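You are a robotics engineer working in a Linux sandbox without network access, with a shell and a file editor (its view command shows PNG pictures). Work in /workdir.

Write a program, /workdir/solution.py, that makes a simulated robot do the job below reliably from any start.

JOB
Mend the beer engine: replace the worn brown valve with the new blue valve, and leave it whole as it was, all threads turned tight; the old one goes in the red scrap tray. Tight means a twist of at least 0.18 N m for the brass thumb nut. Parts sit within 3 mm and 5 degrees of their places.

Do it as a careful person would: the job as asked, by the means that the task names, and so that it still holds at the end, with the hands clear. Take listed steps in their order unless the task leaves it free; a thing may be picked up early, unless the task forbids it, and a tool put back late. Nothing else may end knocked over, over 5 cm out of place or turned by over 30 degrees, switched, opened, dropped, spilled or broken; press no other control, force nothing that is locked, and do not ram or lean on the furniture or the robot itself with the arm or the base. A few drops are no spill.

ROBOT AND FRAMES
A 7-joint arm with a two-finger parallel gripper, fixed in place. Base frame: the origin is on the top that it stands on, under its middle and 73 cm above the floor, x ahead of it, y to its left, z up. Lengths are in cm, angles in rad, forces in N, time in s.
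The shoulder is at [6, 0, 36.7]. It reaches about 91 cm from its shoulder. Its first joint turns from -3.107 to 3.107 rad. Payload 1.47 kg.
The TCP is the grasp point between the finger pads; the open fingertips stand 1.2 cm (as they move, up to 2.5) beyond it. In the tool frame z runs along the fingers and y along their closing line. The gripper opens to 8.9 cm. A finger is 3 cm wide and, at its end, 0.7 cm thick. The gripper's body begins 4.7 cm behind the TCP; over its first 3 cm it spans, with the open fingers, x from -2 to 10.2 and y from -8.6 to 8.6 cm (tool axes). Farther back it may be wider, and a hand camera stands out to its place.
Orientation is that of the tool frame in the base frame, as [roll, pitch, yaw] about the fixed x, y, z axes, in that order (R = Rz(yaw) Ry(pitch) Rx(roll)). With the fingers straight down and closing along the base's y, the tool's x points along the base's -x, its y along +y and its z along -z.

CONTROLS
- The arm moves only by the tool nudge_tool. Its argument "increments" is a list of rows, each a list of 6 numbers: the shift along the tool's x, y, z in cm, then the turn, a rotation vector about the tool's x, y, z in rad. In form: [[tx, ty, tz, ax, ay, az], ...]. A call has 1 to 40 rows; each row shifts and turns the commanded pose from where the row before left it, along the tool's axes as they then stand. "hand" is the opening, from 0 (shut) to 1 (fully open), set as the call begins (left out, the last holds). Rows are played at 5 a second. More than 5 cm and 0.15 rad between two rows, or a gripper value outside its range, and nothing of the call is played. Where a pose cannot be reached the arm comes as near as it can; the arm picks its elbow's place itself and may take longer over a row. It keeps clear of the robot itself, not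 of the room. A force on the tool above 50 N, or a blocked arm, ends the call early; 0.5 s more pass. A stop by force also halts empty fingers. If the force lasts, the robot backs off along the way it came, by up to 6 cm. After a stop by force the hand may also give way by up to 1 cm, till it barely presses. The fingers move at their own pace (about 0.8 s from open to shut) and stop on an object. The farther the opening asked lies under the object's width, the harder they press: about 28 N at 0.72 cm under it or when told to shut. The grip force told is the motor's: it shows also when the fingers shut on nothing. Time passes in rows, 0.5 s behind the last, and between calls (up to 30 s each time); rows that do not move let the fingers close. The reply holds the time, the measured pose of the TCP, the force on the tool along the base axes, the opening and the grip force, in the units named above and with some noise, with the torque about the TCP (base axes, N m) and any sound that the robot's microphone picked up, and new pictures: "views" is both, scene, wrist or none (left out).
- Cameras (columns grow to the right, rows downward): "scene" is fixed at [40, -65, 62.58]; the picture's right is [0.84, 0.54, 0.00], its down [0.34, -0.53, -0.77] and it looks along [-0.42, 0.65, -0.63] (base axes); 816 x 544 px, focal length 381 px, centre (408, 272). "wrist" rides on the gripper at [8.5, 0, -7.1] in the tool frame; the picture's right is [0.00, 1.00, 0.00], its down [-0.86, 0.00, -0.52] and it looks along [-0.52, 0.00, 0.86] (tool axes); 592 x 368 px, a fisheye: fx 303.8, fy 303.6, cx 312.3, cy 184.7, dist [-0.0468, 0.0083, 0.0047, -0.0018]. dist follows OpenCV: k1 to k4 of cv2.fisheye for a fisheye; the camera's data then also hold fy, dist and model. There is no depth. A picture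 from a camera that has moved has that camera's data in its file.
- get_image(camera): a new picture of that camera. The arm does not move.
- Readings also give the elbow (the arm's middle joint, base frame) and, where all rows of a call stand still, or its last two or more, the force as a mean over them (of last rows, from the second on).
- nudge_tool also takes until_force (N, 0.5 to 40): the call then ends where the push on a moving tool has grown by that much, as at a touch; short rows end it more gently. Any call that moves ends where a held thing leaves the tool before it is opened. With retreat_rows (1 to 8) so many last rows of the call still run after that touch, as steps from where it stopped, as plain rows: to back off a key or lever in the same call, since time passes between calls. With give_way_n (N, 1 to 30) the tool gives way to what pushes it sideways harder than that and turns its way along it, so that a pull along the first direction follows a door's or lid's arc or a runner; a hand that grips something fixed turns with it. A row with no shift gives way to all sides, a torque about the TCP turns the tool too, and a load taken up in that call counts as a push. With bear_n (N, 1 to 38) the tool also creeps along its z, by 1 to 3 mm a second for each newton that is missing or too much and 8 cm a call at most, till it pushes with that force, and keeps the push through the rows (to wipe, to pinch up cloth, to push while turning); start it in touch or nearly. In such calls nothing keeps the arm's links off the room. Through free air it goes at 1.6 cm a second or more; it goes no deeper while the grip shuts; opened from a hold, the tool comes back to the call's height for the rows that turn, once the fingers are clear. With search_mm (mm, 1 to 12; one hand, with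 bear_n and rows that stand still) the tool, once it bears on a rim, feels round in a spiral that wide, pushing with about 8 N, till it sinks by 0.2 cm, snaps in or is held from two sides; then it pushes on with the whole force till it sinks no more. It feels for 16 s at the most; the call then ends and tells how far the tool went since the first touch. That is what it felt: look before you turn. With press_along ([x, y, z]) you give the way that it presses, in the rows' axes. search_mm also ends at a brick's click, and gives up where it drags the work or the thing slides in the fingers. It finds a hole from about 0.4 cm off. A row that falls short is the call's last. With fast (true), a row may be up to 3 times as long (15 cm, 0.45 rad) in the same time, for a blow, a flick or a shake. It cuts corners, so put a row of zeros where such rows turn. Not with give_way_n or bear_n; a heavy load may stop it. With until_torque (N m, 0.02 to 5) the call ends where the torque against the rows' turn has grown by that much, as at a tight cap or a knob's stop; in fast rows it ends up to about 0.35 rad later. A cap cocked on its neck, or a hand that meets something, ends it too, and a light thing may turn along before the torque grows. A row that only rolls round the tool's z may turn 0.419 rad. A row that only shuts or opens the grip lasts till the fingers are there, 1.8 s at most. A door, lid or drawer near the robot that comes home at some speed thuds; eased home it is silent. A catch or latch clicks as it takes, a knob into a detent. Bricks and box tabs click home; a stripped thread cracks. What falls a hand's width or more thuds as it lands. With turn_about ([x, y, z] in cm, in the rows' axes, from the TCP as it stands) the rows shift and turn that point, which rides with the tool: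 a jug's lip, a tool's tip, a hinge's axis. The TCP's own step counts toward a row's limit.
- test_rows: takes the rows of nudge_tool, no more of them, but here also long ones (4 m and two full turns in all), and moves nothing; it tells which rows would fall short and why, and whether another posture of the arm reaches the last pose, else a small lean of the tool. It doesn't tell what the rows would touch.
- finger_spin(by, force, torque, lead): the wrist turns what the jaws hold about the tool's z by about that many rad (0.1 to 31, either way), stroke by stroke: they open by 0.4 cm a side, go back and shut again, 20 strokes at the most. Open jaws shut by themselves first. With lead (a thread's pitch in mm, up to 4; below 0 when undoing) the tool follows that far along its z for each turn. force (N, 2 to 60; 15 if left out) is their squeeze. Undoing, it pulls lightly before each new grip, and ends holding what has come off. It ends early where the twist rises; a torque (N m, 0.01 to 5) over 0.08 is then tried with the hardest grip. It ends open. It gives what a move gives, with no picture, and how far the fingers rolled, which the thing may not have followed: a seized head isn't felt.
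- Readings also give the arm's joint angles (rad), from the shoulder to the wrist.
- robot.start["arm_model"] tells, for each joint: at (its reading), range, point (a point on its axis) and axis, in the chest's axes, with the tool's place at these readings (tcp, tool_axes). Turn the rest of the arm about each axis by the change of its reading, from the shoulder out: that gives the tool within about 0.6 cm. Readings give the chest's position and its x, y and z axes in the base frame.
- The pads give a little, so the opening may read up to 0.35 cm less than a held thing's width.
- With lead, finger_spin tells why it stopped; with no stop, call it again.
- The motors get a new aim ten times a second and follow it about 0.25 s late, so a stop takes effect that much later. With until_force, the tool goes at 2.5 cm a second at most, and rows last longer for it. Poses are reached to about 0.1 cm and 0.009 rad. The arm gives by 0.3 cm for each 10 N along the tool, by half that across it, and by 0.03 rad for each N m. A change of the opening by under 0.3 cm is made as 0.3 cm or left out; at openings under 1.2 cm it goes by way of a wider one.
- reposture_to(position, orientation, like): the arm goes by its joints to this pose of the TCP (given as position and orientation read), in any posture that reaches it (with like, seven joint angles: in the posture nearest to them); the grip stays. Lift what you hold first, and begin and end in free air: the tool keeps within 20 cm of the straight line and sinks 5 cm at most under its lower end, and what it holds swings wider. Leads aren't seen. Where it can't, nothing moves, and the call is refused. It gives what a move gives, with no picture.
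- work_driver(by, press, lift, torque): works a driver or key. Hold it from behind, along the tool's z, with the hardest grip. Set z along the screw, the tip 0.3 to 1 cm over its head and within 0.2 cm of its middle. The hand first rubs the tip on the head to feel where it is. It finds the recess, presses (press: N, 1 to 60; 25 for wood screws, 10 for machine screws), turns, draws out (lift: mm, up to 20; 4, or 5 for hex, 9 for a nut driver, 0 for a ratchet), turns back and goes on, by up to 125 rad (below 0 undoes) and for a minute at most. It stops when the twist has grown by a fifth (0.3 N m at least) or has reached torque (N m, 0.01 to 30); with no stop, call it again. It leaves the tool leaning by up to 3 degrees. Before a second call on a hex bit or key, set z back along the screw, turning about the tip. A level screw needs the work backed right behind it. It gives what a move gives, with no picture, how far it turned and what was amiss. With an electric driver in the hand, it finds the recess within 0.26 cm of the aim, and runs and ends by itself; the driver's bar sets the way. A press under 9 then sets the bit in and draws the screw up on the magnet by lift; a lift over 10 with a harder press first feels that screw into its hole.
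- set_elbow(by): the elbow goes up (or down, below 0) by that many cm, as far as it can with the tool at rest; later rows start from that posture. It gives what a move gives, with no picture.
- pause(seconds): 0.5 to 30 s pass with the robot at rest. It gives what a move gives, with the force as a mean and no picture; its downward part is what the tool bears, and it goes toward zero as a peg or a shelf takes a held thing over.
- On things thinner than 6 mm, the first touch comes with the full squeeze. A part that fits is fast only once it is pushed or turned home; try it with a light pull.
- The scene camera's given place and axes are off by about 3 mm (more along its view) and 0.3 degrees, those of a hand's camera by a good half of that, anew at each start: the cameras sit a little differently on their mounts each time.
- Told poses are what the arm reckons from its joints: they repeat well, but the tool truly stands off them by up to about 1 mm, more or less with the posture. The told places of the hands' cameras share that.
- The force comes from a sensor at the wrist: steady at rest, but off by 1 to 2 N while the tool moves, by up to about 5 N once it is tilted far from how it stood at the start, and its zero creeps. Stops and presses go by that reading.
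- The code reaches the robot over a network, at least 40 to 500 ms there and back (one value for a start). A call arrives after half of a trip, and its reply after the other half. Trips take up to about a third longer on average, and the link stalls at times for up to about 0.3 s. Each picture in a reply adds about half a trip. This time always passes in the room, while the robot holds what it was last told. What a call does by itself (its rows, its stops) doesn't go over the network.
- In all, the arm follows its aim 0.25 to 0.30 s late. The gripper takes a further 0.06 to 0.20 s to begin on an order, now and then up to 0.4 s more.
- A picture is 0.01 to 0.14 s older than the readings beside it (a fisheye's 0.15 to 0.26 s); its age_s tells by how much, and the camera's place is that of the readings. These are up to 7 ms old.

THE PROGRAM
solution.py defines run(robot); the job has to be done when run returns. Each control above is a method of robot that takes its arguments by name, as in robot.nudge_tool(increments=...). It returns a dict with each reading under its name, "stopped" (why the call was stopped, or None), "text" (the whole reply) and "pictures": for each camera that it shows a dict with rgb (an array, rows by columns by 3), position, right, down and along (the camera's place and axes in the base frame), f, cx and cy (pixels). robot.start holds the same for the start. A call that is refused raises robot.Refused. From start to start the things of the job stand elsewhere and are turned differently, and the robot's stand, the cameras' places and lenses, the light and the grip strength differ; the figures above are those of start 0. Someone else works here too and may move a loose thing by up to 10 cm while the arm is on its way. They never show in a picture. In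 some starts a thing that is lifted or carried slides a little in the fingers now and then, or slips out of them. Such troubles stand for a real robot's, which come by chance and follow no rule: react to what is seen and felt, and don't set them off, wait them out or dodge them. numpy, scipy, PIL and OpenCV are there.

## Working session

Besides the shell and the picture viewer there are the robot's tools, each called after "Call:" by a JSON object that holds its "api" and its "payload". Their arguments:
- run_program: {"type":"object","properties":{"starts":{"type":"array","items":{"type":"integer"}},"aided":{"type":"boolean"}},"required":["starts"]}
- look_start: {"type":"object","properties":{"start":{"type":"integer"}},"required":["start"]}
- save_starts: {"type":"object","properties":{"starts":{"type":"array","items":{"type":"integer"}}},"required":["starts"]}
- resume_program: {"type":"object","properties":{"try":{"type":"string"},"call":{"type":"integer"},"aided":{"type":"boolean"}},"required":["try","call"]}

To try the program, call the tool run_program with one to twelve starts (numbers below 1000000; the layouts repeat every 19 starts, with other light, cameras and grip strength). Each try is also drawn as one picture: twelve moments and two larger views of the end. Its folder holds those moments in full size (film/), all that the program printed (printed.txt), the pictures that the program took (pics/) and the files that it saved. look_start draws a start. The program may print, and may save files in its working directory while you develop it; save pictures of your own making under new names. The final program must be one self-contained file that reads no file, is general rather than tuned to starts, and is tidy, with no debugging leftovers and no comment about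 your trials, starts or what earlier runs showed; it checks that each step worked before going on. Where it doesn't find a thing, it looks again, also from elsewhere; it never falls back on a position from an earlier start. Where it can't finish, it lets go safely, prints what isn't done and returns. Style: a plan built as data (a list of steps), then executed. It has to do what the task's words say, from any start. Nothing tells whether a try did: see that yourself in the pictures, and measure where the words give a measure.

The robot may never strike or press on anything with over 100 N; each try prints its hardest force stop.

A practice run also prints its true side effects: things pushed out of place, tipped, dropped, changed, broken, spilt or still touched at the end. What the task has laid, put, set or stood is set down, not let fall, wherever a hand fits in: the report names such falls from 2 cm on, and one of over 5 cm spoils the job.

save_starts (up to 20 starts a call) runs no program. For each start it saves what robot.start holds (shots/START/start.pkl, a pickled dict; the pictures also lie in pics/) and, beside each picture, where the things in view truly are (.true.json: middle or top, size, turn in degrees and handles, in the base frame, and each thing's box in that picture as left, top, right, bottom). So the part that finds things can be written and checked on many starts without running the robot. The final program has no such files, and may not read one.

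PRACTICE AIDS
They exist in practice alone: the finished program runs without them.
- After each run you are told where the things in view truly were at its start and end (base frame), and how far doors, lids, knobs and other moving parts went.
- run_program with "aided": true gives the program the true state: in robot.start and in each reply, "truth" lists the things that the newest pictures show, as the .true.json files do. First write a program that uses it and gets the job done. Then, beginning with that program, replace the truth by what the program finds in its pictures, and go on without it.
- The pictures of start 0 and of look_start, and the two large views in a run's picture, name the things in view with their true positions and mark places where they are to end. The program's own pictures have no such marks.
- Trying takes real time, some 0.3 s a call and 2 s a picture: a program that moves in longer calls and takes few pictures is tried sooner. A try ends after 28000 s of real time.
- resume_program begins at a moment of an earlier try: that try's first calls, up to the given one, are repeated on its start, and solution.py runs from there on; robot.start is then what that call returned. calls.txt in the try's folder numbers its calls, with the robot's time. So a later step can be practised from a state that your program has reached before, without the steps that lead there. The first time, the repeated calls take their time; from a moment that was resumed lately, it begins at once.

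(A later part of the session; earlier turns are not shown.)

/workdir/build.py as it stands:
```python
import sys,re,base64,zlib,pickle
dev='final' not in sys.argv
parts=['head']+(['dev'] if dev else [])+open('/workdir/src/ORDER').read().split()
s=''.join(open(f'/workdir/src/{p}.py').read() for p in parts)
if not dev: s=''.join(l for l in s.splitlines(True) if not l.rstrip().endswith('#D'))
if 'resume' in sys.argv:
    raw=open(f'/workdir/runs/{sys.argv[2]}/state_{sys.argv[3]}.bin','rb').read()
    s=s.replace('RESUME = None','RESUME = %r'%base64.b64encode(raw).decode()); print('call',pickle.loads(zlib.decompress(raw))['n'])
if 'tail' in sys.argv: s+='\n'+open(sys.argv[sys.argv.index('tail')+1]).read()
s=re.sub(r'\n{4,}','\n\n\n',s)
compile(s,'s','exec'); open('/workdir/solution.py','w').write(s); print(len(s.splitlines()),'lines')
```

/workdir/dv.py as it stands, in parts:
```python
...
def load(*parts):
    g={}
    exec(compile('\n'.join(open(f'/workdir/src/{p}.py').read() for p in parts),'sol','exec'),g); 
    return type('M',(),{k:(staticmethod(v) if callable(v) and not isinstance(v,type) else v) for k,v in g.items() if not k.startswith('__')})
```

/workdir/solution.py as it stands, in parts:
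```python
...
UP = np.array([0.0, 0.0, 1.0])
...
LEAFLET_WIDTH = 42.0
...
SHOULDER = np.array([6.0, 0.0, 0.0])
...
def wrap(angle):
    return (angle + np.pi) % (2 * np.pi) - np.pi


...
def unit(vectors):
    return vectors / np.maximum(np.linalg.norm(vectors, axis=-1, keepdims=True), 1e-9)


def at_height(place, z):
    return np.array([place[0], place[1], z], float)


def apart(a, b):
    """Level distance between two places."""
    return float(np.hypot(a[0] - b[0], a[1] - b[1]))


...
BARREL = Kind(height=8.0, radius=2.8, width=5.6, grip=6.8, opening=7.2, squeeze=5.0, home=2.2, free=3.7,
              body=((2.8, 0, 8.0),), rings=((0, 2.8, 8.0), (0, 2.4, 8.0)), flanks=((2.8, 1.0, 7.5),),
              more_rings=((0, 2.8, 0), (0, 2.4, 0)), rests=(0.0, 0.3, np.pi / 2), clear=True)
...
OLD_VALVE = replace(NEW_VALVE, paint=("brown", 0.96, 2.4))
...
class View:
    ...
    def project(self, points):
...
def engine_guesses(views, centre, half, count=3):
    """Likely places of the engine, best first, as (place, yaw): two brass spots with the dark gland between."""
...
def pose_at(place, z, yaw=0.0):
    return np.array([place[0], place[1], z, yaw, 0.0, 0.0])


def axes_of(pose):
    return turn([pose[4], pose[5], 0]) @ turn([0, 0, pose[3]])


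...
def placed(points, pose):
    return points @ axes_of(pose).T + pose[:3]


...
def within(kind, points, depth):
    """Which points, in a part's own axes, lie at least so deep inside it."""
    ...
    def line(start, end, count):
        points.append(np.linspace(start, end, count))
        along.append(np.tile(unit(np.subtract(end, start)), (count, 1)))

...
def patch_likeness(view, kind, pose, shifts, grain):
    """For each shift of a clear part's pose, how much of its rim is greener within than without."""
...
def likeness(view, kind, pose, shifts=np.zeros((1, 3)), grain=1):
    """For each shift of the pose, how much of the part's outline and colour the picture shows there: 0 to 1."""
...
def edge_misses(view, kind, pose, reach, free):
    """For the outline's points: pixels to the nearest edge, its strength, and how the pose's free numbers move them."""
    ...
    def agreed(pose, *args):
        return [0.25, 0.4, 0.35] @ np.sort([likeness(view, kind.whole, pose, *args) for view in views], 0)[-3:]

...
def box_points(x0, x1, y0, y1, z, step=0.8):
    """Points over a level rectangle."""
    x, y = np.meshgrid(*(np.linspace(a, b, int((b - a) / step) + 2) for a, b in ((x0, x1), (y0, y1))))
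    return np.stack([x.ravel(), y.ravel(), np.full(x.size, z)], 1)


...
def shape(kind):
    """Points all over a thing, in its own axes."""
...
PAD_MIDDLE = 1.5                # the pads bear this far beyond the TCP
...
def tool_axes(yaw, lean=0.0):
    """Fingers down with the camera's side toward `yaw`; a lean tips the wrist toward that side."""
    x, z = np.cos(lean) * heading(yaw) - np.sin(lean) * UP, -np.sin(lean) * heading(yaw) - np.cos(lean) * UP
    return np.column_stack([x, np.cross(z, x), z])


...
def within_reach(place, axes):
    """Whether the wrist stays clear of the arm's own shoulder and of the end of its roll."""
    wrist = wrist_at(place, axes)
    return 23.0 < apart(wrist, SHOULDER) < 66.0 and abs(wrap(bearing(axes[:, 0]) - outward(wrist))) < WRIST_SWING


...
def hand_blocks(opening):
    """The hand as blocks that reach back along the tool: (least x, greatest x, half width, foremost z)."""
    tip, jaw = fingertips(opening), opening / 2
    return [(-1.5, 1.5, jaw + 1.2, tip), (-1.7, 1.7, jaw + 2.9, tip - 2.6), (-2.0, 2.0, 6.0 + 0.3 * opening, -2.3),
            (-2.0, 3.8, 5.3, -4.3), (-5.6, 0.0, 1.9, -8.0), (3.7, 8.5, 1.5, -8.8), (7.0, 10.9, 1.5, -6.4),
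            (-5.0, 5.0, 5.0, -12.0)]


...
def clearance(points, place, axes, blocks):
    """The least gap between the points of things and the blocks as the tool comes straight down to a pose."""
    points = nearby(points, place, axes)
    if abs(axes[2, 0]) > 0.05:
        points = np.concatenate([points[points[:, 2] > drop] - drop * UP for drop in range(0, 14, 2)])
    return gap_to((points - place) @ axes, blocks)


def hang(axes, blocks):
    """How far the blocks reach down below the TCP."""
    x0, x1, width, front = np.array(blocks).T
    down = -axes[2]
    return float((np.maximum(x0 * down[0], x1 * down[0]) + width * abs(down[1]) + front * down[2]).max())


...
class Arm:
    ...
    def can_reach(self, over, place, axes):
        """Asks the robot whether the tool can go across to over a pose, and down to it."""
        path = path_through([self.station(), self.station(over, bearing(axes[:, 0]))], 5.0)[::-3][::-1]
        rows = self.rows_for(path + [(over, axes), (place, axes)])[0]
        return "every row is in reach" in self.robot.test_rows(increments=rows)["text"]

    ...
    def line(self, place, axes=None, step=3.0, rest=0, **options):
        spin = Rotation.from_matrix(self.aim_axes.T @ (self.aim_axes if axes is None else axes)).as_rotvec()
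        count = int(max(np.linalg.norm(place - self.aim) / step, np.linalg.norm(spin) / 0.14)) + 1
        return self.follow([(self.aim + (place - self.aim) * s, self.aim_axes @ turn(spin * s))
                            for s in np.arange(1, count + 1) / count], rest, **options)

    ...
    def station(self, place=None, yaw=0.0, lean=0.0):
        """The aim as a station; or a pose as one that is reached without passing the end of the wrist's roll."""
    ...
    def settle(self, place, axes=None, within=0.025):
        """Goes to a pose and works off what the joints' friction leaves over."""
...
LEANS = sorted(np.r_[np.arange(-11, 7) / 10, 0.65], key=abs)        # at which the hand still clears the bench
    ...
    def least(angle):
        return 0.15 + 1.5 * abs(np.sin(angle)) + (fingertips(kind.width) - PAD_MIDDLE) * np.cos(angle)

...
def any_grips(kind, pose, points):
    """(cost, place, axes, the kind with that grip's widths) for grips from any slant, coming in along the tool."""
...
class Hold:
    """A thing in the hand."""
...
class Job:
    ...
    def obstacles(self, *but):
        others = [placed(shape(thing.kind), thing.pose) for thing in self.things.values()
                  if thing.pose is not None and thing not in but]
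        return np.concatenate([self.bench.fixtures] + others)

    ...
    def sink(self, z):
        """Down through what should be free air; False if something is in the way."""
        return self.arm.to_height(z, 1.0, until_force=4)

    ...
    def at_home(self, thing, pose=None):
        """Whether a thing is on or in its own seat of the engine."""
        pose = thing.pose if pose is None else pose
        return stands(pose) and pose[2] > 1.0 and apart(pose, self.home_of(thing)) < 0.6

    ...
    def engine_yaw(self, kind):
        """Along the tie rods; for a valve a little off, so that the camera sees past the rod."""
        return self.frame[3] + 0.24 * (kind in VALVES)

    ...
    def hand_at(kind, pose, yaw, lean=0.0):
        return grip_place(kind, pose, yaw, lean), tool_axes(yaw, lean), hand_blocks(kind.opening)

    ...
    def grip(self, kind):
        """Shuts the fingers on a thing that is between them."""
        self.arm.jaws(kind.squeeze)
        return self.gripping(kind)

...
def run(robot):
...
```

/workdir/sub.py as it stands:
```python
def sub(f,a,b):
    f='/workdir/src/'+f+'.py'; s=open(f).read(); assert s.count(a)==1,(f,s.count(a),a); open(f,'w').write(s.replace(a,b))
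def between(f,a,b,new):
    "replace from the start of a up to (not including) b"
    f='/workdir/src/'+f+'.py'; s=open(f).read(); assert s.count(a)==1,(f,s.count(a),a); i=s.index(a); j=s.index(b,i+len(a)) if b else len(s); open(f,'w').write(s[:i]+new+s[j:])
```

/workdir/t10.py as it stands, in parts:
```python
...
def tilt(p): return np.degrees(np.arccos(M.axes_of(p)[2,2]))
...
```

```bash
cd /workdir && cat > e2.py <<'E'
from sub import sub, between
between('fit','def within(kind','def is_patch','''def within(kind, points, depth):
    """Which points, in a part's own axes, lie at least so deep inside it."""
    x, y, z = np.moveaxis(points, -1, 0)
    inside = [(np.hypot(x, y) < radius - depth) & (z > low + depth) & (z < high - depth)
              for radius, low, high in kind.body]
    if kind.slab:
        length, width, top = np.subtract(kind.slab, depth)
        inside.append((np.abs(x) < length) & (np.abs(y) < width) & (z > depth) & (z < top))
    return np.any(inside, axis=0)


''')
sub('fit','''    run = unit(view.project(points + 0.02 * along) - pixels)
    return pixels, np.stack([-run[..., 1], run[..., 0]], -1)''','''    tangents = unit(view.project(points + 0.02 * along) - pixels)
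    return pixels, np.stack([-tangents[..., 1], tangents[..., 0]], -1)''')
sub('fit','''    return 0.6 * score + 0.5 * patch_likeness(view, kind, pose, shifts, grain) if kind.clear and not kind.more_rings else score
''','''    if kind.clear and not kind.more_rings:
        score = 0.6 * score + 0.5 * patch_likeness(view, kind, pose, shifts, grain)
    return score
''')
sub('fit','''    effect = [((view.project(placed(points, pose + 1e-3 * np.eye(6)[i])) - pixels) * normals).sum(1) * 1e3 for i in free]
''','''    effect = [((view.project(placed(points, pose + nudge)) - pixels) * normals).sum(1) * 1e3
              for nudge in 1e-3 * np.eye(6)[free]]
''')
sub('fit','''        found, strength, effect = map(np.concatenate, zip(*(edge_misses(view, kind, pose, reach, free) for view in views)))
''','''        misses = [edge_misses(view, kind, pose, reach, free) for view in views]
        found, strength, effect = map(np.concatenate, zip(*misses))
''')
sub('fit','np.concatenate([likeness(view, kind, pose, some) for some in np.array_split(shifts, len(shifts) // 4000 + 1)])','np.concatenate([likeness(view, kind, pose, some) for some in batches(shifts)])')
sub('fit','np.concatenate([agreed(pose, some - centre, 2) for some in np.array_split(places, len(places) // 3000 + 1)])','np.concatenate([agreed(pose, some - centre, 2) for some in batches(places)])')
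sub('fit','def locate(view','''def batches(points):
    return np.array_split(points, len(points) // 3000 + 1)


def locate(view''')
sub('fit','''        pixels = [(view.project(at_height(x[6 + 2 * which:], x[10])) - pixel) / noise for view, noise, which, pixel in marks]
''','''        pixels = [(view.project(at_height(x[6 + 2 * which:], x[10])) - pixel) / noise
                  for view, noise, which, pixel in marks]
''')
sub('bench','''        self.room, self.inland = (ndimage.distance_transform_edt(np.pad(area, 1))[1:-1, 1:-1] * self.CELL
                                  for area in (bare, ndimage.binary_fill_holes(ndimage.binary_closing(top, iterations=4))))
''','''        top = ndimage.binary_fill_holes(ndimage.binary_closing(top, iterations=4))
        self.room, self.inland = (ndimage.distance_transform_edt(np.pad(area, 1))[1:-1, 1:-1] * self.CELL
                                  for area in (bare, top))
''')
sub('bench','''        side, middle, y, slope = self.leaflet
        x, back, _ = box_points(middle - LEAFLET_WIDTH / 2 - 4, middle + LEAFLET_WIDTH / 2 + 4, 0, 13, 0).T''','''        side, centre, y, slope = self.leaflet
        x, back, _ = box_points(centre - LEAFLET_WIDTH / 2 - 4, centre + LEAFLET_WIDTH / 2 + 4, 0, 13, 0).T''')
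sub('view','''        within = (u > border) & (u < columns - 1 - border) & (v > border) & (v < rows - 1 - border)
        if "dist" in self.picture:
            within &= np.hypot(u - self.picture["cx"], v - self.picture["cy"]) < 0.95 * self.picture["f"]
        return within''','''        shown = (u > border) & (u < columns - 1 - border) & (v > border) & (v < rows - 1 - border)
        if "dist" in self.picture:
            shown &= np.hypot(u - self.picture["cx"], v - self.picture["cy"]) < 0.95 * self.picture["f"]
        return shown''')
sub('arm','def settle(self, place, axes=None, within=0.025):','def settle(self, place, axes=None, play=0.025):')
sub('arm','if np.linalg.norm(miss) < within and tilt.magnitude() < within / 8:','if np.linalg.norm(miss) < play and tilt.magnitude() < play / 8:')
sub('job','within=0.06','play=0.06')
sub('job','''        attitudes = {(round(arm.yaw, 2), round(arm.lean, 2)), (round(wrap(yaw), 2), round(lean, 2))}
        detours = [[arm.station(corner, *attitude) for corner in way] for way in ways for attitude in attitudes
                   if all(within_reach(corner, tool_axes(*attitude)) for corner in way)]''','''        slants = {(round(arm.yaw, 2), round(arm.lean, 2)), (round(wrap(yaw), 2), round(lean, 2))}
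        detours = [[arm.station(corner, *slant) for corner in way] for way in ways for slant in slants
                   if all(within_reach(corner, tool_axes(*slant)) for corner in way)]''')
sub('job','for place, yaw in engine_guesses(views, SHOULDER, 62):','for place, _ in engine_guesses(views, SHOULDER, 62):')
sub('job','''    along = min(kind.grip - PAD_MIDDLE, kind.height - 0.6) if next_tip else max(kind.grip - PAD_MIDDLE, least(next_lean))
    pads = placed(along * UP, pose)
''','''    usual = kind.grip - PAD_MIDDLE
    pads = placed(UP * (min(usual, kind.height - 0.6) if next_tip else max(usual, least(next_lean))), pose)
''')
sub('job','''        yield from ((np.array([x, 0, z / 2]), np.array([0, side, 0]), 2 * y, 0.9) for x in (-3, 0, 3) for side in (1, -1))
''','''        for x, side in product((-3, 0, 3), (1, -1)):
            yield np.array([x, 0, z / 2]), np.array([0, side, 0]), 2 * y, 0.9
''')
sub('job','''            if axes[2, 2] > -0.75 or place[2] - hang(axes, blocks) < own[:, 2].min() + 0.1 or not within_reach(place, axes):
''','''            grounded = place[2] - hang(axes, blocks) < own[:, 2].min() + 0.1
            if axes[2, 2] > -0.75 or grounded or not within_reach(place, axes):
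''')
sub('job','''        clashes = within(kind, (self.obstacles() - pose[:3]) @ axes_of(pose), 0.5).any() and not self.at_home(thing, pose)
        own = placed(shape(kind), pose)
''','''        others, own = (self.obstacles() - pose[:3]) @ axes_of(pose), placed(shape(kind), pose)
        clashes = within(kind, others, 0.5).any() and not self.at_home(thing, pose)
''')
sub('job','''                if gap > room and cost < best[0] and (abs(lean) < 0.35 or self.arm.can_reach(place + 8 * UP, place, axes)):
''','''                if gap > room and cost < best[0] and self.arm.can_lean(place, axes):
''')
sub('job','''        return (within_reach(place, axes) and clearance(points, place, axes, hand_blocks(self.hold.kind.opening)) > room
                and (abs(lean) < 0.35 or self.arm.can_reach(place + 8 * UP, place, axes)))
''','''        gap = clearance(points, place, axes, hand_blocks(self.hold.kind.opening)) if within_reach(place, axes) else 0.0
        return gap > room and self.arm.can_lean(place, axes)
''')
sub('arm','''    def follow(self''','''    def can_lean(self, place, axes):
        """Whether the tool can come down to a pose that is within reach; only a steep lean is in doubt."""
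        return abs(np.arcsin(axes[2, 0])) < SLIGHT_LEAN or self.can_reach(place + 8 * UP, place, axes)

    def follow(self''')
sub('arm','WRIST_SWING = 2.6 ','SLIGHT_LEAN = 0.35              # up to this lean the arm keeps its usual posture\nWRIST_SWING = 2.6 ')
sub('arm','''        if (abs(joints[2]) > 0.25 or abs(joints[4]) > 1.5) and apart(self.aim, SHOULDER) > 24 and abs(self.lean) < 0.35:
''','''        twisted = abs(joints[2]) > 0.25 or abs(joints[4]) > 1.5
        if twisted and apart(self.aim, SHOULDER) > 24 and abs(self.lean) < SLIGHT_LEAN:
''')
sub('job','''        shunned = list(thing.failed)
        for _, place, axes, kind in sorted(any_grips(thing.kind, thing.pose, self.obstacles(thing)), key=lambda grip: grip[0]):
            if any(np.linalg.norm(place - other) < 1.5 and np.abs(axes - others).max() < 0.2 for other, others in shunned):
''','''        shunned, grips = list(thing.failed), any_grips(thing.kind, thing.pose, self.obstacles(thing))
        for _, place, axes, kind in sorted(grips, key=lambda grip: grip[0]):
            if any(np.linalg.norm(place - grip[0]) < 1.5 and np.abs(axes - grip[1]).max() < 0.2 for grip in shunned):
''')
sub('job','''        hands = [self.hand_at(kind, pose_at(self.frame, kind.home), self.engine_yaw(kind)) for kind in (BARREL, OLD_VALVE)]
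''','''        hands = [self.hand_at(kind, pose_at(self.frame, kind.home), self.engine_yaw(kind))
                 for kind in (BARREL, OLD_VALVE)]
''')
sub('job','''        yaws = tray[3] + np.arange(8) * np.pi / 4
''','''        yaws, leans = tray[3] + np.arange(8) * np.pi / 4, [lean for lean in LEANS if abs(lean) < SLIGHT_LEAN]
''')
sub('job','yaws, [a for a in LEANS if abs(a) < 0.35], 0.4, limit)','yaws, leans, 0.4, limit)')
sub('job','''            if not (arm.line(at_height(place, arm.aim[2]), axes) and self.sink(place[2]) and arm.settle(place, axes, 0.05)):
                return False
''','''            over = arm.line(at_height(place, arm.aim[2]), axes)
            if not (over and self.sink(place[2]) and arm.settle(place, axes, 0.05)):
                return False
''')
sub('job','''        self.hold = Hold(thing, kind, (thing.pose[:3] - arm.place) @ arm.axes, arm.axes.T @ axes_of(thing.pose), arm.lean)
''','''        foot = (thing.pose[:3] - arm.place) @ arm.axes
        self.hold = Hold(thing, kind, foot, arm.axes.T @ axes_of(thing.pose), arm.lean)
''')
E
python3 e2.py && python3 build.py final && awk 'length>120{print FILENAME":"NR": "length": "$0}' solution.py | cut -c1-170; python3 lint.py; grep -n "note(\|truth\|STATE" solution.py; python3 -c "import solution"; tail -40 solution.py; cp -r src tmp/src_034
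```

```text
1900 lines
unused top []

    def give_up(self):
        for action in (self.free_hand, self.lower_load, self.withdraw):
            with suppress(Trouble, self.robot.Refused):
                action()


PLAN = [
    ("find_engine",),
    ("measure_engine",),
    ("survey_bench",),
    ("unscrew", "near nut"),
    ("unscrew", "far nut"),
    ("remove", "top plate"),
    ("remove", "piston"),
    ("remove", "barrel"),
    ("scrap", "old valve"),
    ("fit_valve", "new valve"),
    ("fit_barrel", "barrel"),
    ("fit_piston", "piston"),
    ("fit_plate", "top plate"),
    ("run_on", "far nut"),
    ("run_on", "near nut"),
    ("tighten", "near nut"),
    ("tighten", "far nut"),
    ("tighten", "near nut"),
    ("withdraw",),
]


def run(robot):
    job = Job(robot)
    for index, step in enumerate(PLAN):
        try:
            job.do(*step)
        except (Trouble, robot.Refused) as trouble:
            job.give_up()
            print(f"Stopped: {trouble}. Not done:", "; ".join(" ".join(step) for step in PLAN[index:]))
            return
    print("The beer engine is mended.")
```

Call:
{"api": "run_program", "payload": {"starts": [107,108,109,110,111,112,113,114,115,116,117,118]}}

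```text
start 107: the program ran to its end; ended at 1222 s after 820 calls; force stops 0; side effects: none; picture: runs/034_start107/film.png
truly, at the start (base frame, cm): blue valve middle [23.7, -21.0, 1.2], turned -73.0 degrees; clear barrel middle [24.3, -35.0, 6.2], turned 90.0 degrees; piston middle [24.3, -35.0, 8.7], turned 90.0 degrees; top plate middle [24.3, -35.0, 11.4], turned 90.0 degrees; brass thumb nut middle [24.3, -39.6, 12.1], turned 90.0 degrees; brass thumb nut middle [24.3, -30.4, 12.1], turned 90.0 degrees; scrap tray top [25.6, -9.2, 0.4], turned 106.0 degrees; leaflet middle [2.6, -35.6, 13.3], turned 87.0 degrees
truly, at the end (base frame, cm): clear barrel middle [24.4, -35.1, 6.2], turned 90.0 degrees; piston middle [24.4, -35.1, 8.7], turned 90.0 degrees; top plate middle [24.3, -35.1, 11.4], turned 90.0 degrees; brass thumb nut middle [24.3, -39.6, 12.2], turned -55.0 degrees; brass thumb nut middle [24.3, -30.4, 12.2], turned -78.0 degrees; worn brown valve middle [26.3, -11.3, 1.6], turned 93.0 degrees; scrap tray top [25.6, -9.2, 0.4], turned 106.0 degrees; leaflet middle [2.6, -35.6, 13.3], turned 87.0 degrees; red scrap tray middle [25.6, -9.2, 1.4], turned 106.0 degrees
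truly, parts that move: orange gas valve turns from 0 (shut) to 90 (open) degrees: 0 at the start, 0 to 0 on the way, 0 at the end
The beer engine is mended.

start 108: the program ran to its end; ended at 1387 s after 893 calls; force stops 1, the hardest at 50 N; side effects: none; picture: runs/034_start108/film.png
truly, at the start (base frame, cm): blue valve middle [15.3, 36.4, 1.2], turned 161.0 degrees; clear barrel middle [20.7, 28.8, 6.2], turned 45.0 degrees; piston middle [20.7, 28.8, 8.7], turned 45.0 degrees; top plate middle [20.7, 28.8, 11.4], turned 45.0 degrees; brass thumb nut middle [17.5, 25.5, 12.1], turned 45.0 degrees; brass thumb nut middle [24.0, 32.0, 12.1], turned 45.0 degrees; scrap tray top [38.0, 51.1, 0.4], turned 45.0 degrees; leaflet middle [3.1, 43.2, 13.3], turned 46.0 degrees
truly, at the end (base frame, cm): clear barrel middle [20.8, 28.9, 6.2], turned 45.0 degrees; piston middle [20.8, 28.9, 8.7], turned 45.0 degrees; top plate middle [20.8, 28.8, 11.4], turned 45.0 degrees; brass thumb nut middle [17.5, 25.5, 12.1], turned -155.0 degrees; brass thumb nut middle [24.0, 32.0, 12.1], turned -117.0 degrees; worn brown valve middle [38.0, 51.1, 1.6], turned 32.0 degrees; scrap tray top [38.0, 51.1, 0.4], turned 45.0 degrees; leaflet middle [3.1, 43.2, 13.3], turned 46.0 degrees; red scrap tray middle [38.0, 51.1, 1.4], turned 45.0 degrees
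The beer engine is mended.

start 109: the program ran to its end; ended at 1314 s after 915 calls; force stops 0; side effects: none; picture: runs/034_start109/film.png
truly, at the start (base frame, cm): blue valve middle [32.1, -35.6, 1.2], turned 45.0 degrees; clear barrel middle [28.8, -20.7, 6.2], turned -45.0 degrees; piston middle [28.8, -20.7, 8.7], turned -45.0 degrees; top plate middle [28.8, -20.7, 11.4], turned -45.0 degrees; brass thumb nut middle [25.5, -17.5, 12.1], turned -45.0 degrees; brass thumb nut middle [32.0, -24.0, 12.1], turned -45.0 degrees; scrap tray top [51.1, -38.0, 0.4], turned -45.0 degrees; leaflet middle [45.7, -4.5, 13.3], turned -41.0 degrees
truly, at the end (base frame, cm): clear barrel middle [28.9, -20.8, 6.2], turned -45.0 degrees; piston middle [28.9, -20.7, 8.7], turned -45.0 degrees; top plate middle [28.8, -20.7, 11.4], turned -45.0 degrees; brass thumb nut middle [25.5, -17.5, 12.2], turned 147.0 degrees; brass thumb nut middle [32.0, -24.0, 12.2], turned 168.0 degrees; worn brown valve middle [51.1, -38.0, 1.6], turned -59.0 degrees; scrap tray top [51.1, -38.0, 0.4], turned -45.0 degrees; leaflet middle [45.7, -4.5, 13.3], turned -41.0 degrees; red scrap tray middle [51.1, -38.0, 1.4], turned -45.0 degrees
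The beer engine is mended.

start 110: the program ran to its end; ended at 1210 s after 821 calls; force stops 0; side effects: none; picture: runs/034_start110/film.png
truly, at the start (base frame, cm): blue valve middle [14.5, -43.0, 1.2], turned 42.0 degrees; clear barrel middle [5.7, -35.0, 6.2], turned -90.0 degrees; piston middle [5.7, -35.0, 8.7], turned -90.0 degrees; top plate middle [5.7, -35.0, 11.4], turned -90.0 degrees; brass thumb nut middle [5.7, -30.4, 12.1], turned -90.0 degrees; brass thumb nut middle [5.7, -39.6, 12.1], turned -90.0 degrees; scrap tray top [10.2, -55.2, 0.4], turned 22.0 degrees; red scrap tray middle [10.2, -55.2, 1.4], turned 22.0 degrees
truly, at the end (base frame, cm): clear barrel middle [5.7, -35.0, 6.2], turned -90.0 degrees; piston middle [5.7, -35.1, 8.7], turned -90.0 degrees; top plate middle [5.7, -35.1, 11.4], turned -90.0 degrees; brass thumb nut middle [5.7, -30.4, 12.2], turned 87.0 degrees; brass thumb nut middle [5.7, -39.6, 12.2], turned 178.0 degrees; worn brown valve middle [10.1, -55.2, 1.6], turned -82.0 degrees; scrap tray top [10.2, -55.2, 0.4], turned 22.0 degrees; leaflet middle [30.0, -34.5, 13.3], turned -89.0 degrees; red scrap tray middle [10.2, -55.2, 1.4], turned 22.0 degrees
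The beer engine is mended.

start 111: the program ran to its end; ended at 1233 s after 846 calls; force stops 0; side effects: none; picture: runs/034_start111/film.png
truly, at the start (base frame, cm): blue valve middle [33.6, 35.1, 1.2], turned 108.0 degrees; clear barrel middle [20.7, 28.8, 6.2], turned 45.0 degrees; piston middle [20.7, 28.8, 8.7], turned 45.0 degrees; top plate middle [20.7, 28.8, 11.4], turned 45.0 degrees; brass thumb nut middle [17.5, 25.5, 12.1], turned 45.0 degrees; brass thumb nut middle [24.0, 32.0, 12.1], turned 45.0 degrees; scrap tray top [38.7, 46.5, 0.4], turned -106.0 degrees; leaflet middle [5.2, 43.8, 13.3], turned 49.0 degrees
truly, at the end (base frame, cm): clear barrel middle [20.9, 28.8, 6.2], turned 45.0 degrees; piston middle [20.8, 28.8, 8.7], turned 45.0 degrees; top plate middle [20.8, 28.8, 11.4], turned 45.0 degrees; brass thumb nut middle [17.5, 25.5, 12.2], turned -92.0 degrees; brass thumb nut middle [24.0, 32.0, 12.2], turned -101.0 degrees; worn brown valve middle [38.8, 46.6, 1.6], turned 60.0 degrees; scrap tray top [38.7, 46.5, 0.4], turned -106.0 degrees; leaflet middle [5.2, 43.8, 13.3], turned 49.0 degrees; red scrap tray middle [38.7, 46.5, 1.4], turned -106.0 degrees
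The beer engine is mended.

start 112: the program ran to its end; ended at 668 s after 476 calls; force stops 0; side effects: none; picture: runs/034_start112/film.png
truly, at the start (base frame, cm): blue valve middle [14.3, 34.4, 1.2], turned 29.0 degrees; clear barrel middle [20.7, 28.8, 6.2], turned 45.0 degrees; piston middle [20.7, 28.8, 8.7], turned 45.0 degrees; top plate middle [20.7, 28.8, 11.4], turned 45.0 degrees; brass thumb nut middle [17.5, 25.5, 12.1], turned 45.0 degrees; brass thumb nut middle [24.0, 32.0, 12.1], turned 45.0 degrees; scrap tray top [38.0, 51.1, 0.4], turned 45.0 degrees; leaflet middle [4.5, 43.7, 13.3], turned 46.0 degrees
truly, at the end (base frame, cm): blue valve middle [14.0, 34.4, 1.2], turned 28.0 degrees; clear barrel middle [17.9, 36.7, 3.7], turned 0.0 degrees; piston middle [35.3, 27.4, 6.1], turned 72.0 degrees; top plate middle [38.1, 37.1, 1.2], turned 47.0 degrees; brass thumb nut middle [27.8, 48.4, 0.8], turned 16.0 degrees; brass thumb nut middle [26.6, 19.9, 0.8], turned 19.0 degrees; worn brown valve middle [20.7, 28.8, 3.2], turned 45.0 degrees; scrap tray top [38.0, 51.1, 0.4], turned 45.0 degrees; leaflet middle [4.5, 43.7, 13.3], turned 46.0 degrees; red scrap tray middle [38.0, 51.1, 1.4], turned 45.0 degrees
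Trying again: the fingers cannot get round the barrel.
Trying again: the fingers cannot get round the barrel.
Trying again: the fingers cannot get round the barrel.
Trying again: the fingers cannot get round the barrel.
Stopped: the fingers cannot get round the barrel. Not done: remove barrel; scrap old valve; fit_valve new valve; fit_barrel barrel; fit_piston piston; fit_plate top plate; run_on far nut; run_on near nut; tighten near nut; tighten far nut; tighten near nut; withdraw

start 113: the program ran to its end; ended at 1424 s after 955 calls; force stops 0; side effects: none; picture: runs/034_start113/film.png
truly, at the start (base frame, cm): blue valve middle [39.8, -28.0, 1.2], turned -70.0 degrees; clear barrel middle [21.7, -20.7, 6.2], turned -45.0 degrees; piston middle [21.7, -20.7, 8.7], turned -45.0 degrees; top plate middle [21.7, -20.7, 11.4], turned -45.0 degrees; brass thumb nut middle [18.5, -17.5, 12.1], turned -45.0 degrees; brass thumb nut middle [25.0, -24.0, 12.1], turned -45.0 degrees; scrap tray top [35.6, -39.4, 0.4], turned 83.0 degrees; red scrap tray middle [35.6, -39.4, 1.4], turned 83.0 degrees; leaflet middle [42.5, -8.1, 13.3], turned -44.0 degrees
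truly, at the end (base frame, cm): clear barrel middle [21.7, -20.6, 6.2], turned -18.0 degrees; piston middle [21.7, -20.6, 8.7], turned -45.0 degrees; top plate middle [21.7, -20.7, 11.4], turned -45.0 degrees; brass thumb nut middle [18.5, -17.5, 12.2], turned 143.0 degrees; brass thumb nut middle [25.0, -24.0, 12.2], turned 168.0 degrees; worn brown valve middle [35.7, -39.4, 1.6], turned -21.0 degrees; scrap tray top [35.6, -39.4, 0.4], turned 83.0 degrees; leaflet middle [42.5, -8.1, 13.3], turned -44.0 degrees; red scrap tray middle [35.6, -39.4, 1.4], turned 83.0 degrees
Trying again: the top plate slipped out of the fingers.
Trying again: the near nut slipped out of the fingers.
The beer engine is mended.

start 114: the program ran to its end; ended at 1375 s after 895 calls; force stops 0; side effects: none; picture: runs/034_start114/film.png
truly, at the start (base frame, cm): blue valve middle [4.4, -20.5, 1.2], turned -26.0 degrees; clear barrel middle [5.7, -35.0, 6.2], turned -90.0 degrees; piston middle [5.7, -35.0, 8.7], turned -90.0 degrees; top plate middle [5.7, -35.0, 11.4], turned -90.0 degrees; brass thumb nut middle [5.7, -30.4, 12.1], turned -90.0 degrees; brass thumb nut middle [5.7, -39.6, 12.1], turned -90.0 degrees; scrap tray top [4.9, -52.2, 0.4], turned -2.0 degrees
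truly, at the end (base frame, cm): clear barrel middle [5.8, -35.1, 6.2], turned -89.0 degrees; piston middle [5.8, -35.0, 8.7], turned -90.0 degrees; top plate middle [5.7, -35.0, 11.4], turned -90.0 degrees; brass thumb nut middle [5.7, -30.4, 12.2], turned 107.0 degrees; brass thumb nut middle [5.7, -39.6, 12.2], turned -45.0 degrees; worn brown valve middle [4.8, -52.2, 1.6], turned -106.0 degrees; scrap tray top [4.9, -52.2, 0.4], turned -2.0 degrees; leaflet middle [29.4, -42.2, 13.3], turned -88.0 degrees; red scrap tray middle [4.9, -52.2, 1.4], turned -2.0 degrees
The beer engine is mended.

start 115: the program ran to its end; ended at 1526 s after 855 calls; force stops 0; side effects: none; picture: runs/034_start115/film.png
truly, at the start (base frame, cm): blue valve middle [36.8, 30.3, 1.2], turned 14.0 degrees; clear barrel middle [20.7, 28.8, 6.2], turned 45.0 degrees; piston middle [20.7, 28.8, 8.7], turned 45.0 degrees; top plate middle [20.7, 28.8, 11.4], turned 45.0 degrees; brass thumb nut middle [17.5, 25.5, 12.1], turned 45.0 degrees; brass thumb nut middle [24.0, 32.0, 12.1], turned 45.0 degrees; scrap tray top [37.4, 43.6, 0.4], turned -25.0 degrees; red scrap tray middle [37.4, 43.6, 1.4], turned -25.0 degrees
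truly, at the end (base frame, cm): clear barrel middle [20.9, 28.8, 6.2], turned 75.0 degrees; piston middle [20.8, 28.8, 8.7], turned 45.0 degrees; top plate middle [20.8, 28.8, 11.4], turned 45.0 degrees; brass thumb nut middle [17.5, 25.5, 12.2], turned -128.0 degrees; brass thumb nut middle [24.0, 32.0, 12.2], turned -113.0 degrees; worn brown valve middle [37.6, 44.0, 1.6], turned 51.0 degrees; scrap tray top [37.4, 43.6, 0.4], turned -25.0 degrees; leaflet middle [8.1, 47.6, 13.3], turned 51.0 degrees; red scrap tray middle [37.4, 43.6, 1.4], turned -25.0 degrees
The beer engine is mended.

start 116: the program ran to its end; ended at 1420 s after 804 calls; force stops 0; side effects: none; picture: runs/034_start116/film.png
truly, at the start (base frame, cm): blue valve middle [38.4, -16.0, 1.2], turned -164.0 degrees; clear barrel middle [28.8, -20.7, 6.2], turned -45.0 degrees; piston middle [28.8, -20.7, 8.7], turned -45.0 degrees; top plate middle [28.8, -20.7, 11.4], turned -45.0 degrees; brass thumb nut middle [25.5, -17.5, 12.1], turned -45.0 degrees; brass thumb nut middle [32.0, -24.0, 12.1], turned -45.0 degrees; scrap tray top [51.1, -38.0, 0.4], turned -45.0 degrees; leaflet middle [41.4, 0.0, 13.3], turned -45.0 degrees
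truly, at the end (base frame, cm): clear barrel middle [28.8, -20.7, 6.2], turned -46.0 degrees; piston middle [28.8, -20.7, 8.7], turned -45.0 degrees; top plate middle [28.8, -20.8, 11.4], turned -45.0 degrees; brass thumb nut middle [25.5, -17.5, 12.2], turned 151.0 degrees; brass thumb nut middle [32.0, -24.0, 12.2], turned 167.0 degrees; worn brown valve middle [51.2, -38.1, 1.6], turned -59.0 degrees; scrap tray top [51.1, -38.0, 0.4], turned -45.0 degrees; leaflet middle [41.4, 0.0, 13.3], turned -45.0 degrees; red scrap tray middle [51.1, -38.0, 1.4], turned -45.0 degrees
The beer engine is mended.

start 117: the program ran to its end; ended at 1430 s after 837 calls; force stops 0; side effects: none; picture: runs/034_start117/film.png
truly, at the start (base frame, cm): blue valve middle [28.9, -22.7, 1.2], turned 151.0 degrees; clear barrel middle [24.3, -35.0, 6.2], turned 90.0 degrees; piston middle [24.3, -35.0, 8.7], turned 90.0 degrees; top plate middle [24.3, -35.0, 11.4], turned 90.0 degrees; brass thumb nut middle [24.3, -39.6, 12.1], turned 90.0 degrees; brass thumb nut middle [24.3, -30.4, 12.1], turned 90.0 degrees; scrap tray top [22.9, -12.0, 0.4], turned 146.0 degrees; red scrap tray middle [22.9, -12.0, 1.4], turned 146.0 degrees
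truly, at the end (base frame, cm): clear barrel middle [24.4, -35.1, 6.2], turned 90.0 degrees; piston middle [24.4, -35.1, 8.7], turned 90.0 degrees; top plate middle [24.3, -35.1, 11.4], turned 90.0 degrees; brass thumb nut middle [24.3, -39.6, 12.2], turned -55.0 degrees; brass thumb nut middle [24.3, -30.4, 12.2], turned -77.0 degrees; worn brown valve middle [24.9, -14.6, 1.6], turned 132.0 degrees; scrap tray top [22.9, -12.0, 0.4], turned 146.0 degrees; leaflet middle [2.4, -39.9, 13.3], turned 94.0 degrees; red scrap tray middle [22.9, -12.0, 1.4], turned 146.0 degrees
truly, parts that move: orange gas valve turns from 0 (shut) to 90 (open) degrees: 0 at the start, 0 to 0 on the way, 0 at the end
The beer engine is mended.

start 118: the program ran to its end; ended at 1592 s after 1209 calls; force stops 0; side effects: none; picture: runs/034_start118/film.png
truly, at the start (base frame, cm): blue valve middle [51.0, 2.3, 1.2], turned -24.0 degrees; clear barrel middle [35.0, 5.7, 6.2], turned 0.0 degrees; piston middle [35.0, 5.7, 8.7], turned 0.0 degrees; top plate middle [35.0, 5.7, 11.4], turned 0.0 degrees; brass thumb nut middle [30.4, 5.7, 12.1], turned 0.0 degrees; brass thumb nut middle [39.6, 5.7, 12.1], turned 0.0 degrees; scrap tray top [63.0, 9.2, 0.4], turned 0.0 degrees; leaflet middle [41.8, 30.6, 13.3], turned -1.0 degrees
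truly, at the end (base frame, cm): clear barrel middle [35.1, 5.7, 6.2], turned 0.0 degrees; piston middle [35.1, 5.7, 8.7], turned 1.0 degrees; top plate middle [35.0, 5.8, 11.4], turned 0.0 degrees; brass thumb nut middle [30.4, 5.7, 12.1], turned 162.0 degrees; brass thumb nut middle [39.6, 5.7, 12.1], turned -156.0 degrees; worn brown valve middle [63.2, 9.2, 1.6], turned -14.0 degrees; scrap tray top [63.0, 9.2, 0.4], turned 0.0 degrees; leaflet middle [41.8, 30.6, 13.3], turned -1.0 degrees; red scrap tray middle [63.0, 9.2, 1.4], turned 0.0 degrees
Trying again: the new valve does not go in.
The beer engine is mended.
```

```bash
cd /workdir; ls runs/034_start112 runs/034_start112/pics | tr '\n' ' ' | cut -c1-1200; echo; head -c 1200 runs/034_start112/calls.txt; echo; sed -n '225,300p' runs/034_start112/calls.txt | cut -c1-200
```

```text
runs/034_start112: calls.txt film film.png pics printed.txt solution.py  runs/034_start112/pics: 000_scene.json 000_scene.png 000_wrist.json 000_wrist.png 002_wrist.json 002_wrist.png 005_wrist.json 005_wrist.png 007_wrist.json 007_wrist.png 010_wrist.json 010_wrist.png 012_wrist.json 012_wrist.png 015_wrist.json 015_wrist.png 017_wrist.json 017_wrist.png 020_wrist.json 020_wrist.png 023_wrist.json 023_wrist.png 026_wrist.json 026_wrist.png 028_wrist.json 028_wrist.png 031_wrist.json 031_wrist.png 043_wrist.json 043_wrist.png 051_wrist.json 051_wrist.png 110_wrist.json 110_wrist.png 119_wrist.json 119_wrist.png 131_wrist.json 131_wrist.png 140_wrist.json 140_wrist.png 193_wrist.json 193_wrist.png 201_wrist.json 201_wrist.png 212_wrist.json 212_wrist.png 216_wrist.json 216_wrist.png 223_wrist.json 223_wrist.png 230_wrist.json 230_wrist.png 245_wrist.json 245_wrist.png 250_wrist.json 250_wrist.png 257_wrist.json 257_wrist.png 265_wrist.json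 265_wrist.png 280_wrist.json 280_wrist.png 291_wrist.json 291_wrist.png 298_wrist.json 298_wrist.png 308_wrist.json 308_wrist.png 319_wrist.json 319_wrist.png 329_wrist.json 329_wrist.png 340_wrist.json 340_wrist.png 346_wrist.json 346_wrist.png 3

1 2.7 s nudge_tool
2 2.8 s get_image
3 6.7 s nudge_tool
4 6.8 s get_image
5 8.4 s nudge_tool
6 8.6 s get_image
7 13.7 s nudge_tool
8 13.8 s get_image
9 16.7 s nudge_tool
10 16.8 s get_image
11 19.6 s nudge_tool
12 19.8 s get_image
13 22.6 s nudge_tool
14 22.7 s get_image
15 25.6 s nudge_tool
16 25.7 s get_image
17 27.4 s nudge_tool
18 29.0 s nudge_tool
19 29.1 s get_image
20 35.1 s nudge_tool
21 35.2 s get_image
22 38.9 s nudge_tool
23 39.0 s get_image
24 42.5 s nudge_tool
25 42.6 s get_image
26 47.3 s reposture_to
27 50.3 s nudge_tool
28 51.1 s nudge_tool
29 52.4 s nudge_tool
30 53.4 s nudge_tool
31 54.4 s nudge_tool
32 55.4 s nudge_tool
33 56.4 s nudge_tool
34 57.4 s nudge_tool
35 57.5 s get_image
36 58.4 s nudge_tool
37 60.4 s nudge_tool
38 61.5 s nudge_tool
39 62.5 s nudge_tool
40 63.5 s nudge_tool
41 64.5 s nudge_tool
42 64.6 s get_image
43 65.7 s nudge_tool
44 66.7 s nudge_tool
45 67.8 s nudge_tool
46 68.8 s nudge_tool
47 69.8 s nudge_tool
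48 71.1 s nudge_tool
49 73.1 s nudge_tool
50 74.4 s nudge_tool
51 76.2 s nudge_tool
52 78.8 s nudge_tool
53 80.8 s nudge_tool
54 84.2 s nudge_tool
55 85.4 s nudge_tool
56 88.4 s nudge_tool
57 90.0 s nudge_tool
58 93.4 s nudge_tool
59 94.6 s
225 402.7 s nudge_tool
226 403.5 s nudge_tool
227 403.6 s get_image
228 404.5 s nudge_tool
229 406.1 s nudge_tool
230 407.4 s nudge_tool
231 408.4 s nudge_tool
232 409.4 s nudge_tool
233 411.0 s nudge_tool
234 411.9 s nudge_tool
235 414.4 s nudge_tool
236 415.4 s nudge_tool
237 416.4 s nudge_tool
238 417.4 s nudge_tool
239 418.4 s nudge_tool
240 419.4 s nudge_tool
241 419.6 s get_image
242 420.9 s nudge_tool
243 421.7 s nudge_tool
244 422.5 s nudge_tool
245 425.0 s nudge_tool
246 426.0 s nudge_tool
247 427.0 s nudge_tool
248 428.0 s nudge_tool
249 429.0 s nudge_tool
250 430.1 s nudge_tool
251 430.2 s get_image
252 431.3 s nudge_tool
253 432.1 s nudge_tool
254 432.9 s nudge_tool
255 435.4 s nudge_tool
256 436.5 s nudge_tool
257 437.5 s nudge_tool
258 437.6 s get_image
259 438.7 s nudge_tool
260 439.5 s nudge_tool
261 440.4 s nudge_tool
262 442.9 s nudge_tool
263 443.9 s nudge_tool
264 444.9 s nudge_tool
265 445.9 s nudge_tool
266 447.0 s nudge_tool
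267 448.0 s nudge_tool
268 448.1 s get_image
269 449.2 s nudge_tool
270 450.1 s nudge_tool
271 450.9 s nudge_tool
272 453.4 s nudge_tool
273 454.4 s nudge_tool
274 455.4 s nudge_tool
275 456.4 s nudge_tool
276 457.4 s nudge_tool
277 458.4 s nudge_tool
278 458.6 s get_image
279 459.7 s nudge_tool
280 460.5 s nudge_tool
281 461.3 s nudge_tool
282 463.8 s nudge_tool
283 464.9 s nudge_tool
284 465.9 s nudge_tool
285 466.9 s nudge_tool
286 467.9 s nudge_tool
287 468.9 s nudge_tool
288 469.0 s get_image
289 470.1 s nudge_tool
290 470.9 s nudge_tool
291 471.8 s nudge_tool
292 474.3 s nudge_tool
293 475.3 s nudge_tool
294 476.3 s nudge_tool
295 477.3 s nudge_tool
296 478.3 s nudge_tool
297 479.3 s nudge_tool
298 479.4 s get_image
299 480.6 s nudge_tool
300 481.4 s nudge_tool
```

View /workdir/runs/034_start112/film.png

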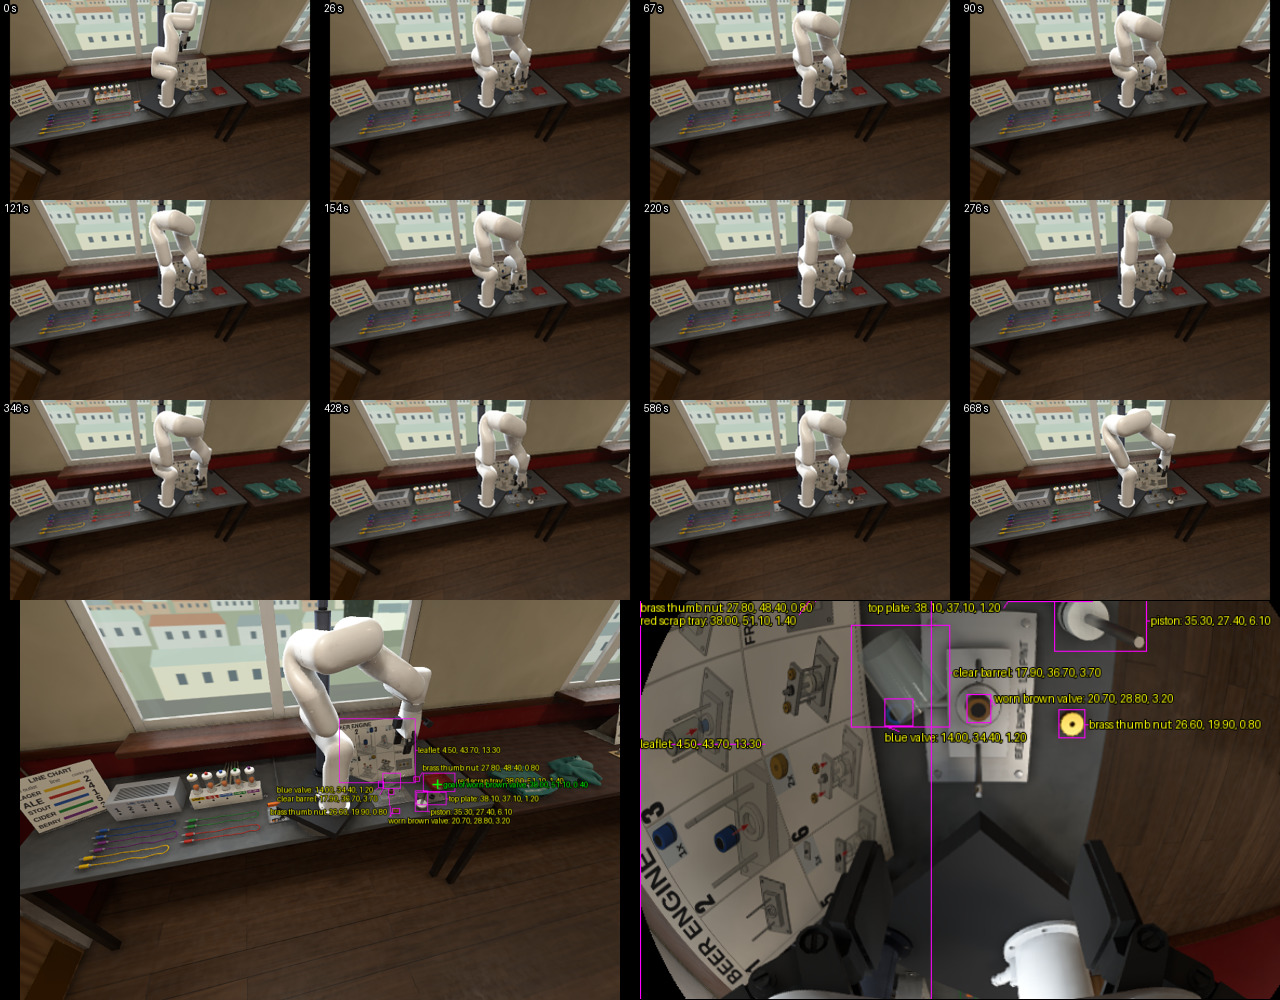

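```bash
cd /workdir && cat mont.py | head -20; grep -n get_image runs/034_start112/calls.txt | awk '{printf "%s(%s) ", $1,$2}' | sed 's/[0-9]*://g' | cut -c1-900; echo; ls runs/034_start112/pics/*wrist.png | xargs -n1 basename | tr '\n' ' ' | sed 's/_wrist.png//g'; ls runs/034_start112/film
```

```text
import sys,cv2,numpy as np
# mont.py out cols scale [crop x0,y0,x1,y1] files
out,cols,sc=sys.argv[1],int(sys.argv[2]),float(sys.argv[3]); fs=sys.argv[4:]
crop=None
if ',' in fs[0]: crop=[int(v) for v in fs[0].split(',')]; fs=fs[1:]
ims=[]
for f in fs:
    im=cv2.imread(f)
    if crop: im=im[crop[1]:crop[3],crop[0]:crop[2]]
    im=cv2.resize(im,None,fx=sc,fy=sc,interpolation=cv2.INTER_CUBIC if sc>=1 else cv2.INTER_AREA)
    if ims: im=cv2.resize(im,(ims[0].shape[1],ims[0].shape[0]))
    cv2.putText(im,f.split('/')[-1][:-4],(4,14),0,0.5,(0,255,255),1)
    ims.append(im)
while len(ims)%cols: ims.append(np.zeros_like(ims[0]))
cv2.imwrite(out,np.vstack([np.hstack(ims[r:r+cols]) for r in range(0,len(ims),cols)]))
2(2.8) 4(6.8) 6(8.6) 8(13.8) 10(16.8) 12(19.8) 14(22.7) 16(25.7) 19(29.1) 21(35.2) 23(39.0) 25(42.6) 35(57.5) 42(64.6) 88(157.2) 95(178.2) 106(193.4) 114(201.5) 160(293.8) 167(315.3) 177(328.4) 181(333.1) 188(340.1) 194(356.3) 208(372.3) 213(378.2) 220(384.8) 227(403.6) 241(419.6) 251(430.2) 258(437.6) 268(448.1) 278(458.6) 288(469.0) 298(479.4) 304(485.8) 310(492.2) 316(498.6) 322(505.0) 328(511.4) 334(517.8) 343(527.2) 352(536.6) 362(547.1) 368(553.5) 374(559.9) 384(570.4) 394(580.9) 401(588.4) 409(596.9) 417(605.3) 423(612.0) 429(618.5) 439(629.1) 446(636.5) 456(647.0) 466(657.4) 474(665.8) 

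000 002 005 007 010 012 015 017 020 023 026 028 031 043 051 110 119 131 140 193 201 212 216 223 230 245 250 257 265 280 291 298 308 319 329 340 346 352 358 365 371 377 387 396 406 412 419 429 439 447 455 463 469 476 486 493 503 514 522 00_0s.png
01_26s.png
02_67s.png
03_90s.png
04_121s.png
05_154s.png
06_220s.png
07_276s.png
08_346s.png
09_428s.png
10_586s.png
11_668s.png
```

```bash
cd /workdir && P=runs/034_start112/pics; python3 mont.py tmp/m.png 3 1 $P/230_wrist.png $P/245_wrist.png $P/250_wrist.png $P/257_wrist.png $P/265_wrist.png $P/280_wrist.png $P/291_wrist.png $P/298_wrist.png $P/308_wrist.png; for n in 230 245 250 257 265 280 291; do python3 -c "
import json;d=json.load(open('$P/${n}_wrist.json'));print($n,d['position'])"; done
```

```text
230 [43.92, 43.26, 11.34]
245 [26.71, 34.94, 25.3]
250 [26.58, 34.8, 19.91]
257 [26.61, 34.69, 19.92]
265 [37.55, 30.88, 19.31]
280 [26.64, 34.77, 21.26]
291 [26.68, 34.74, 21.28]
```

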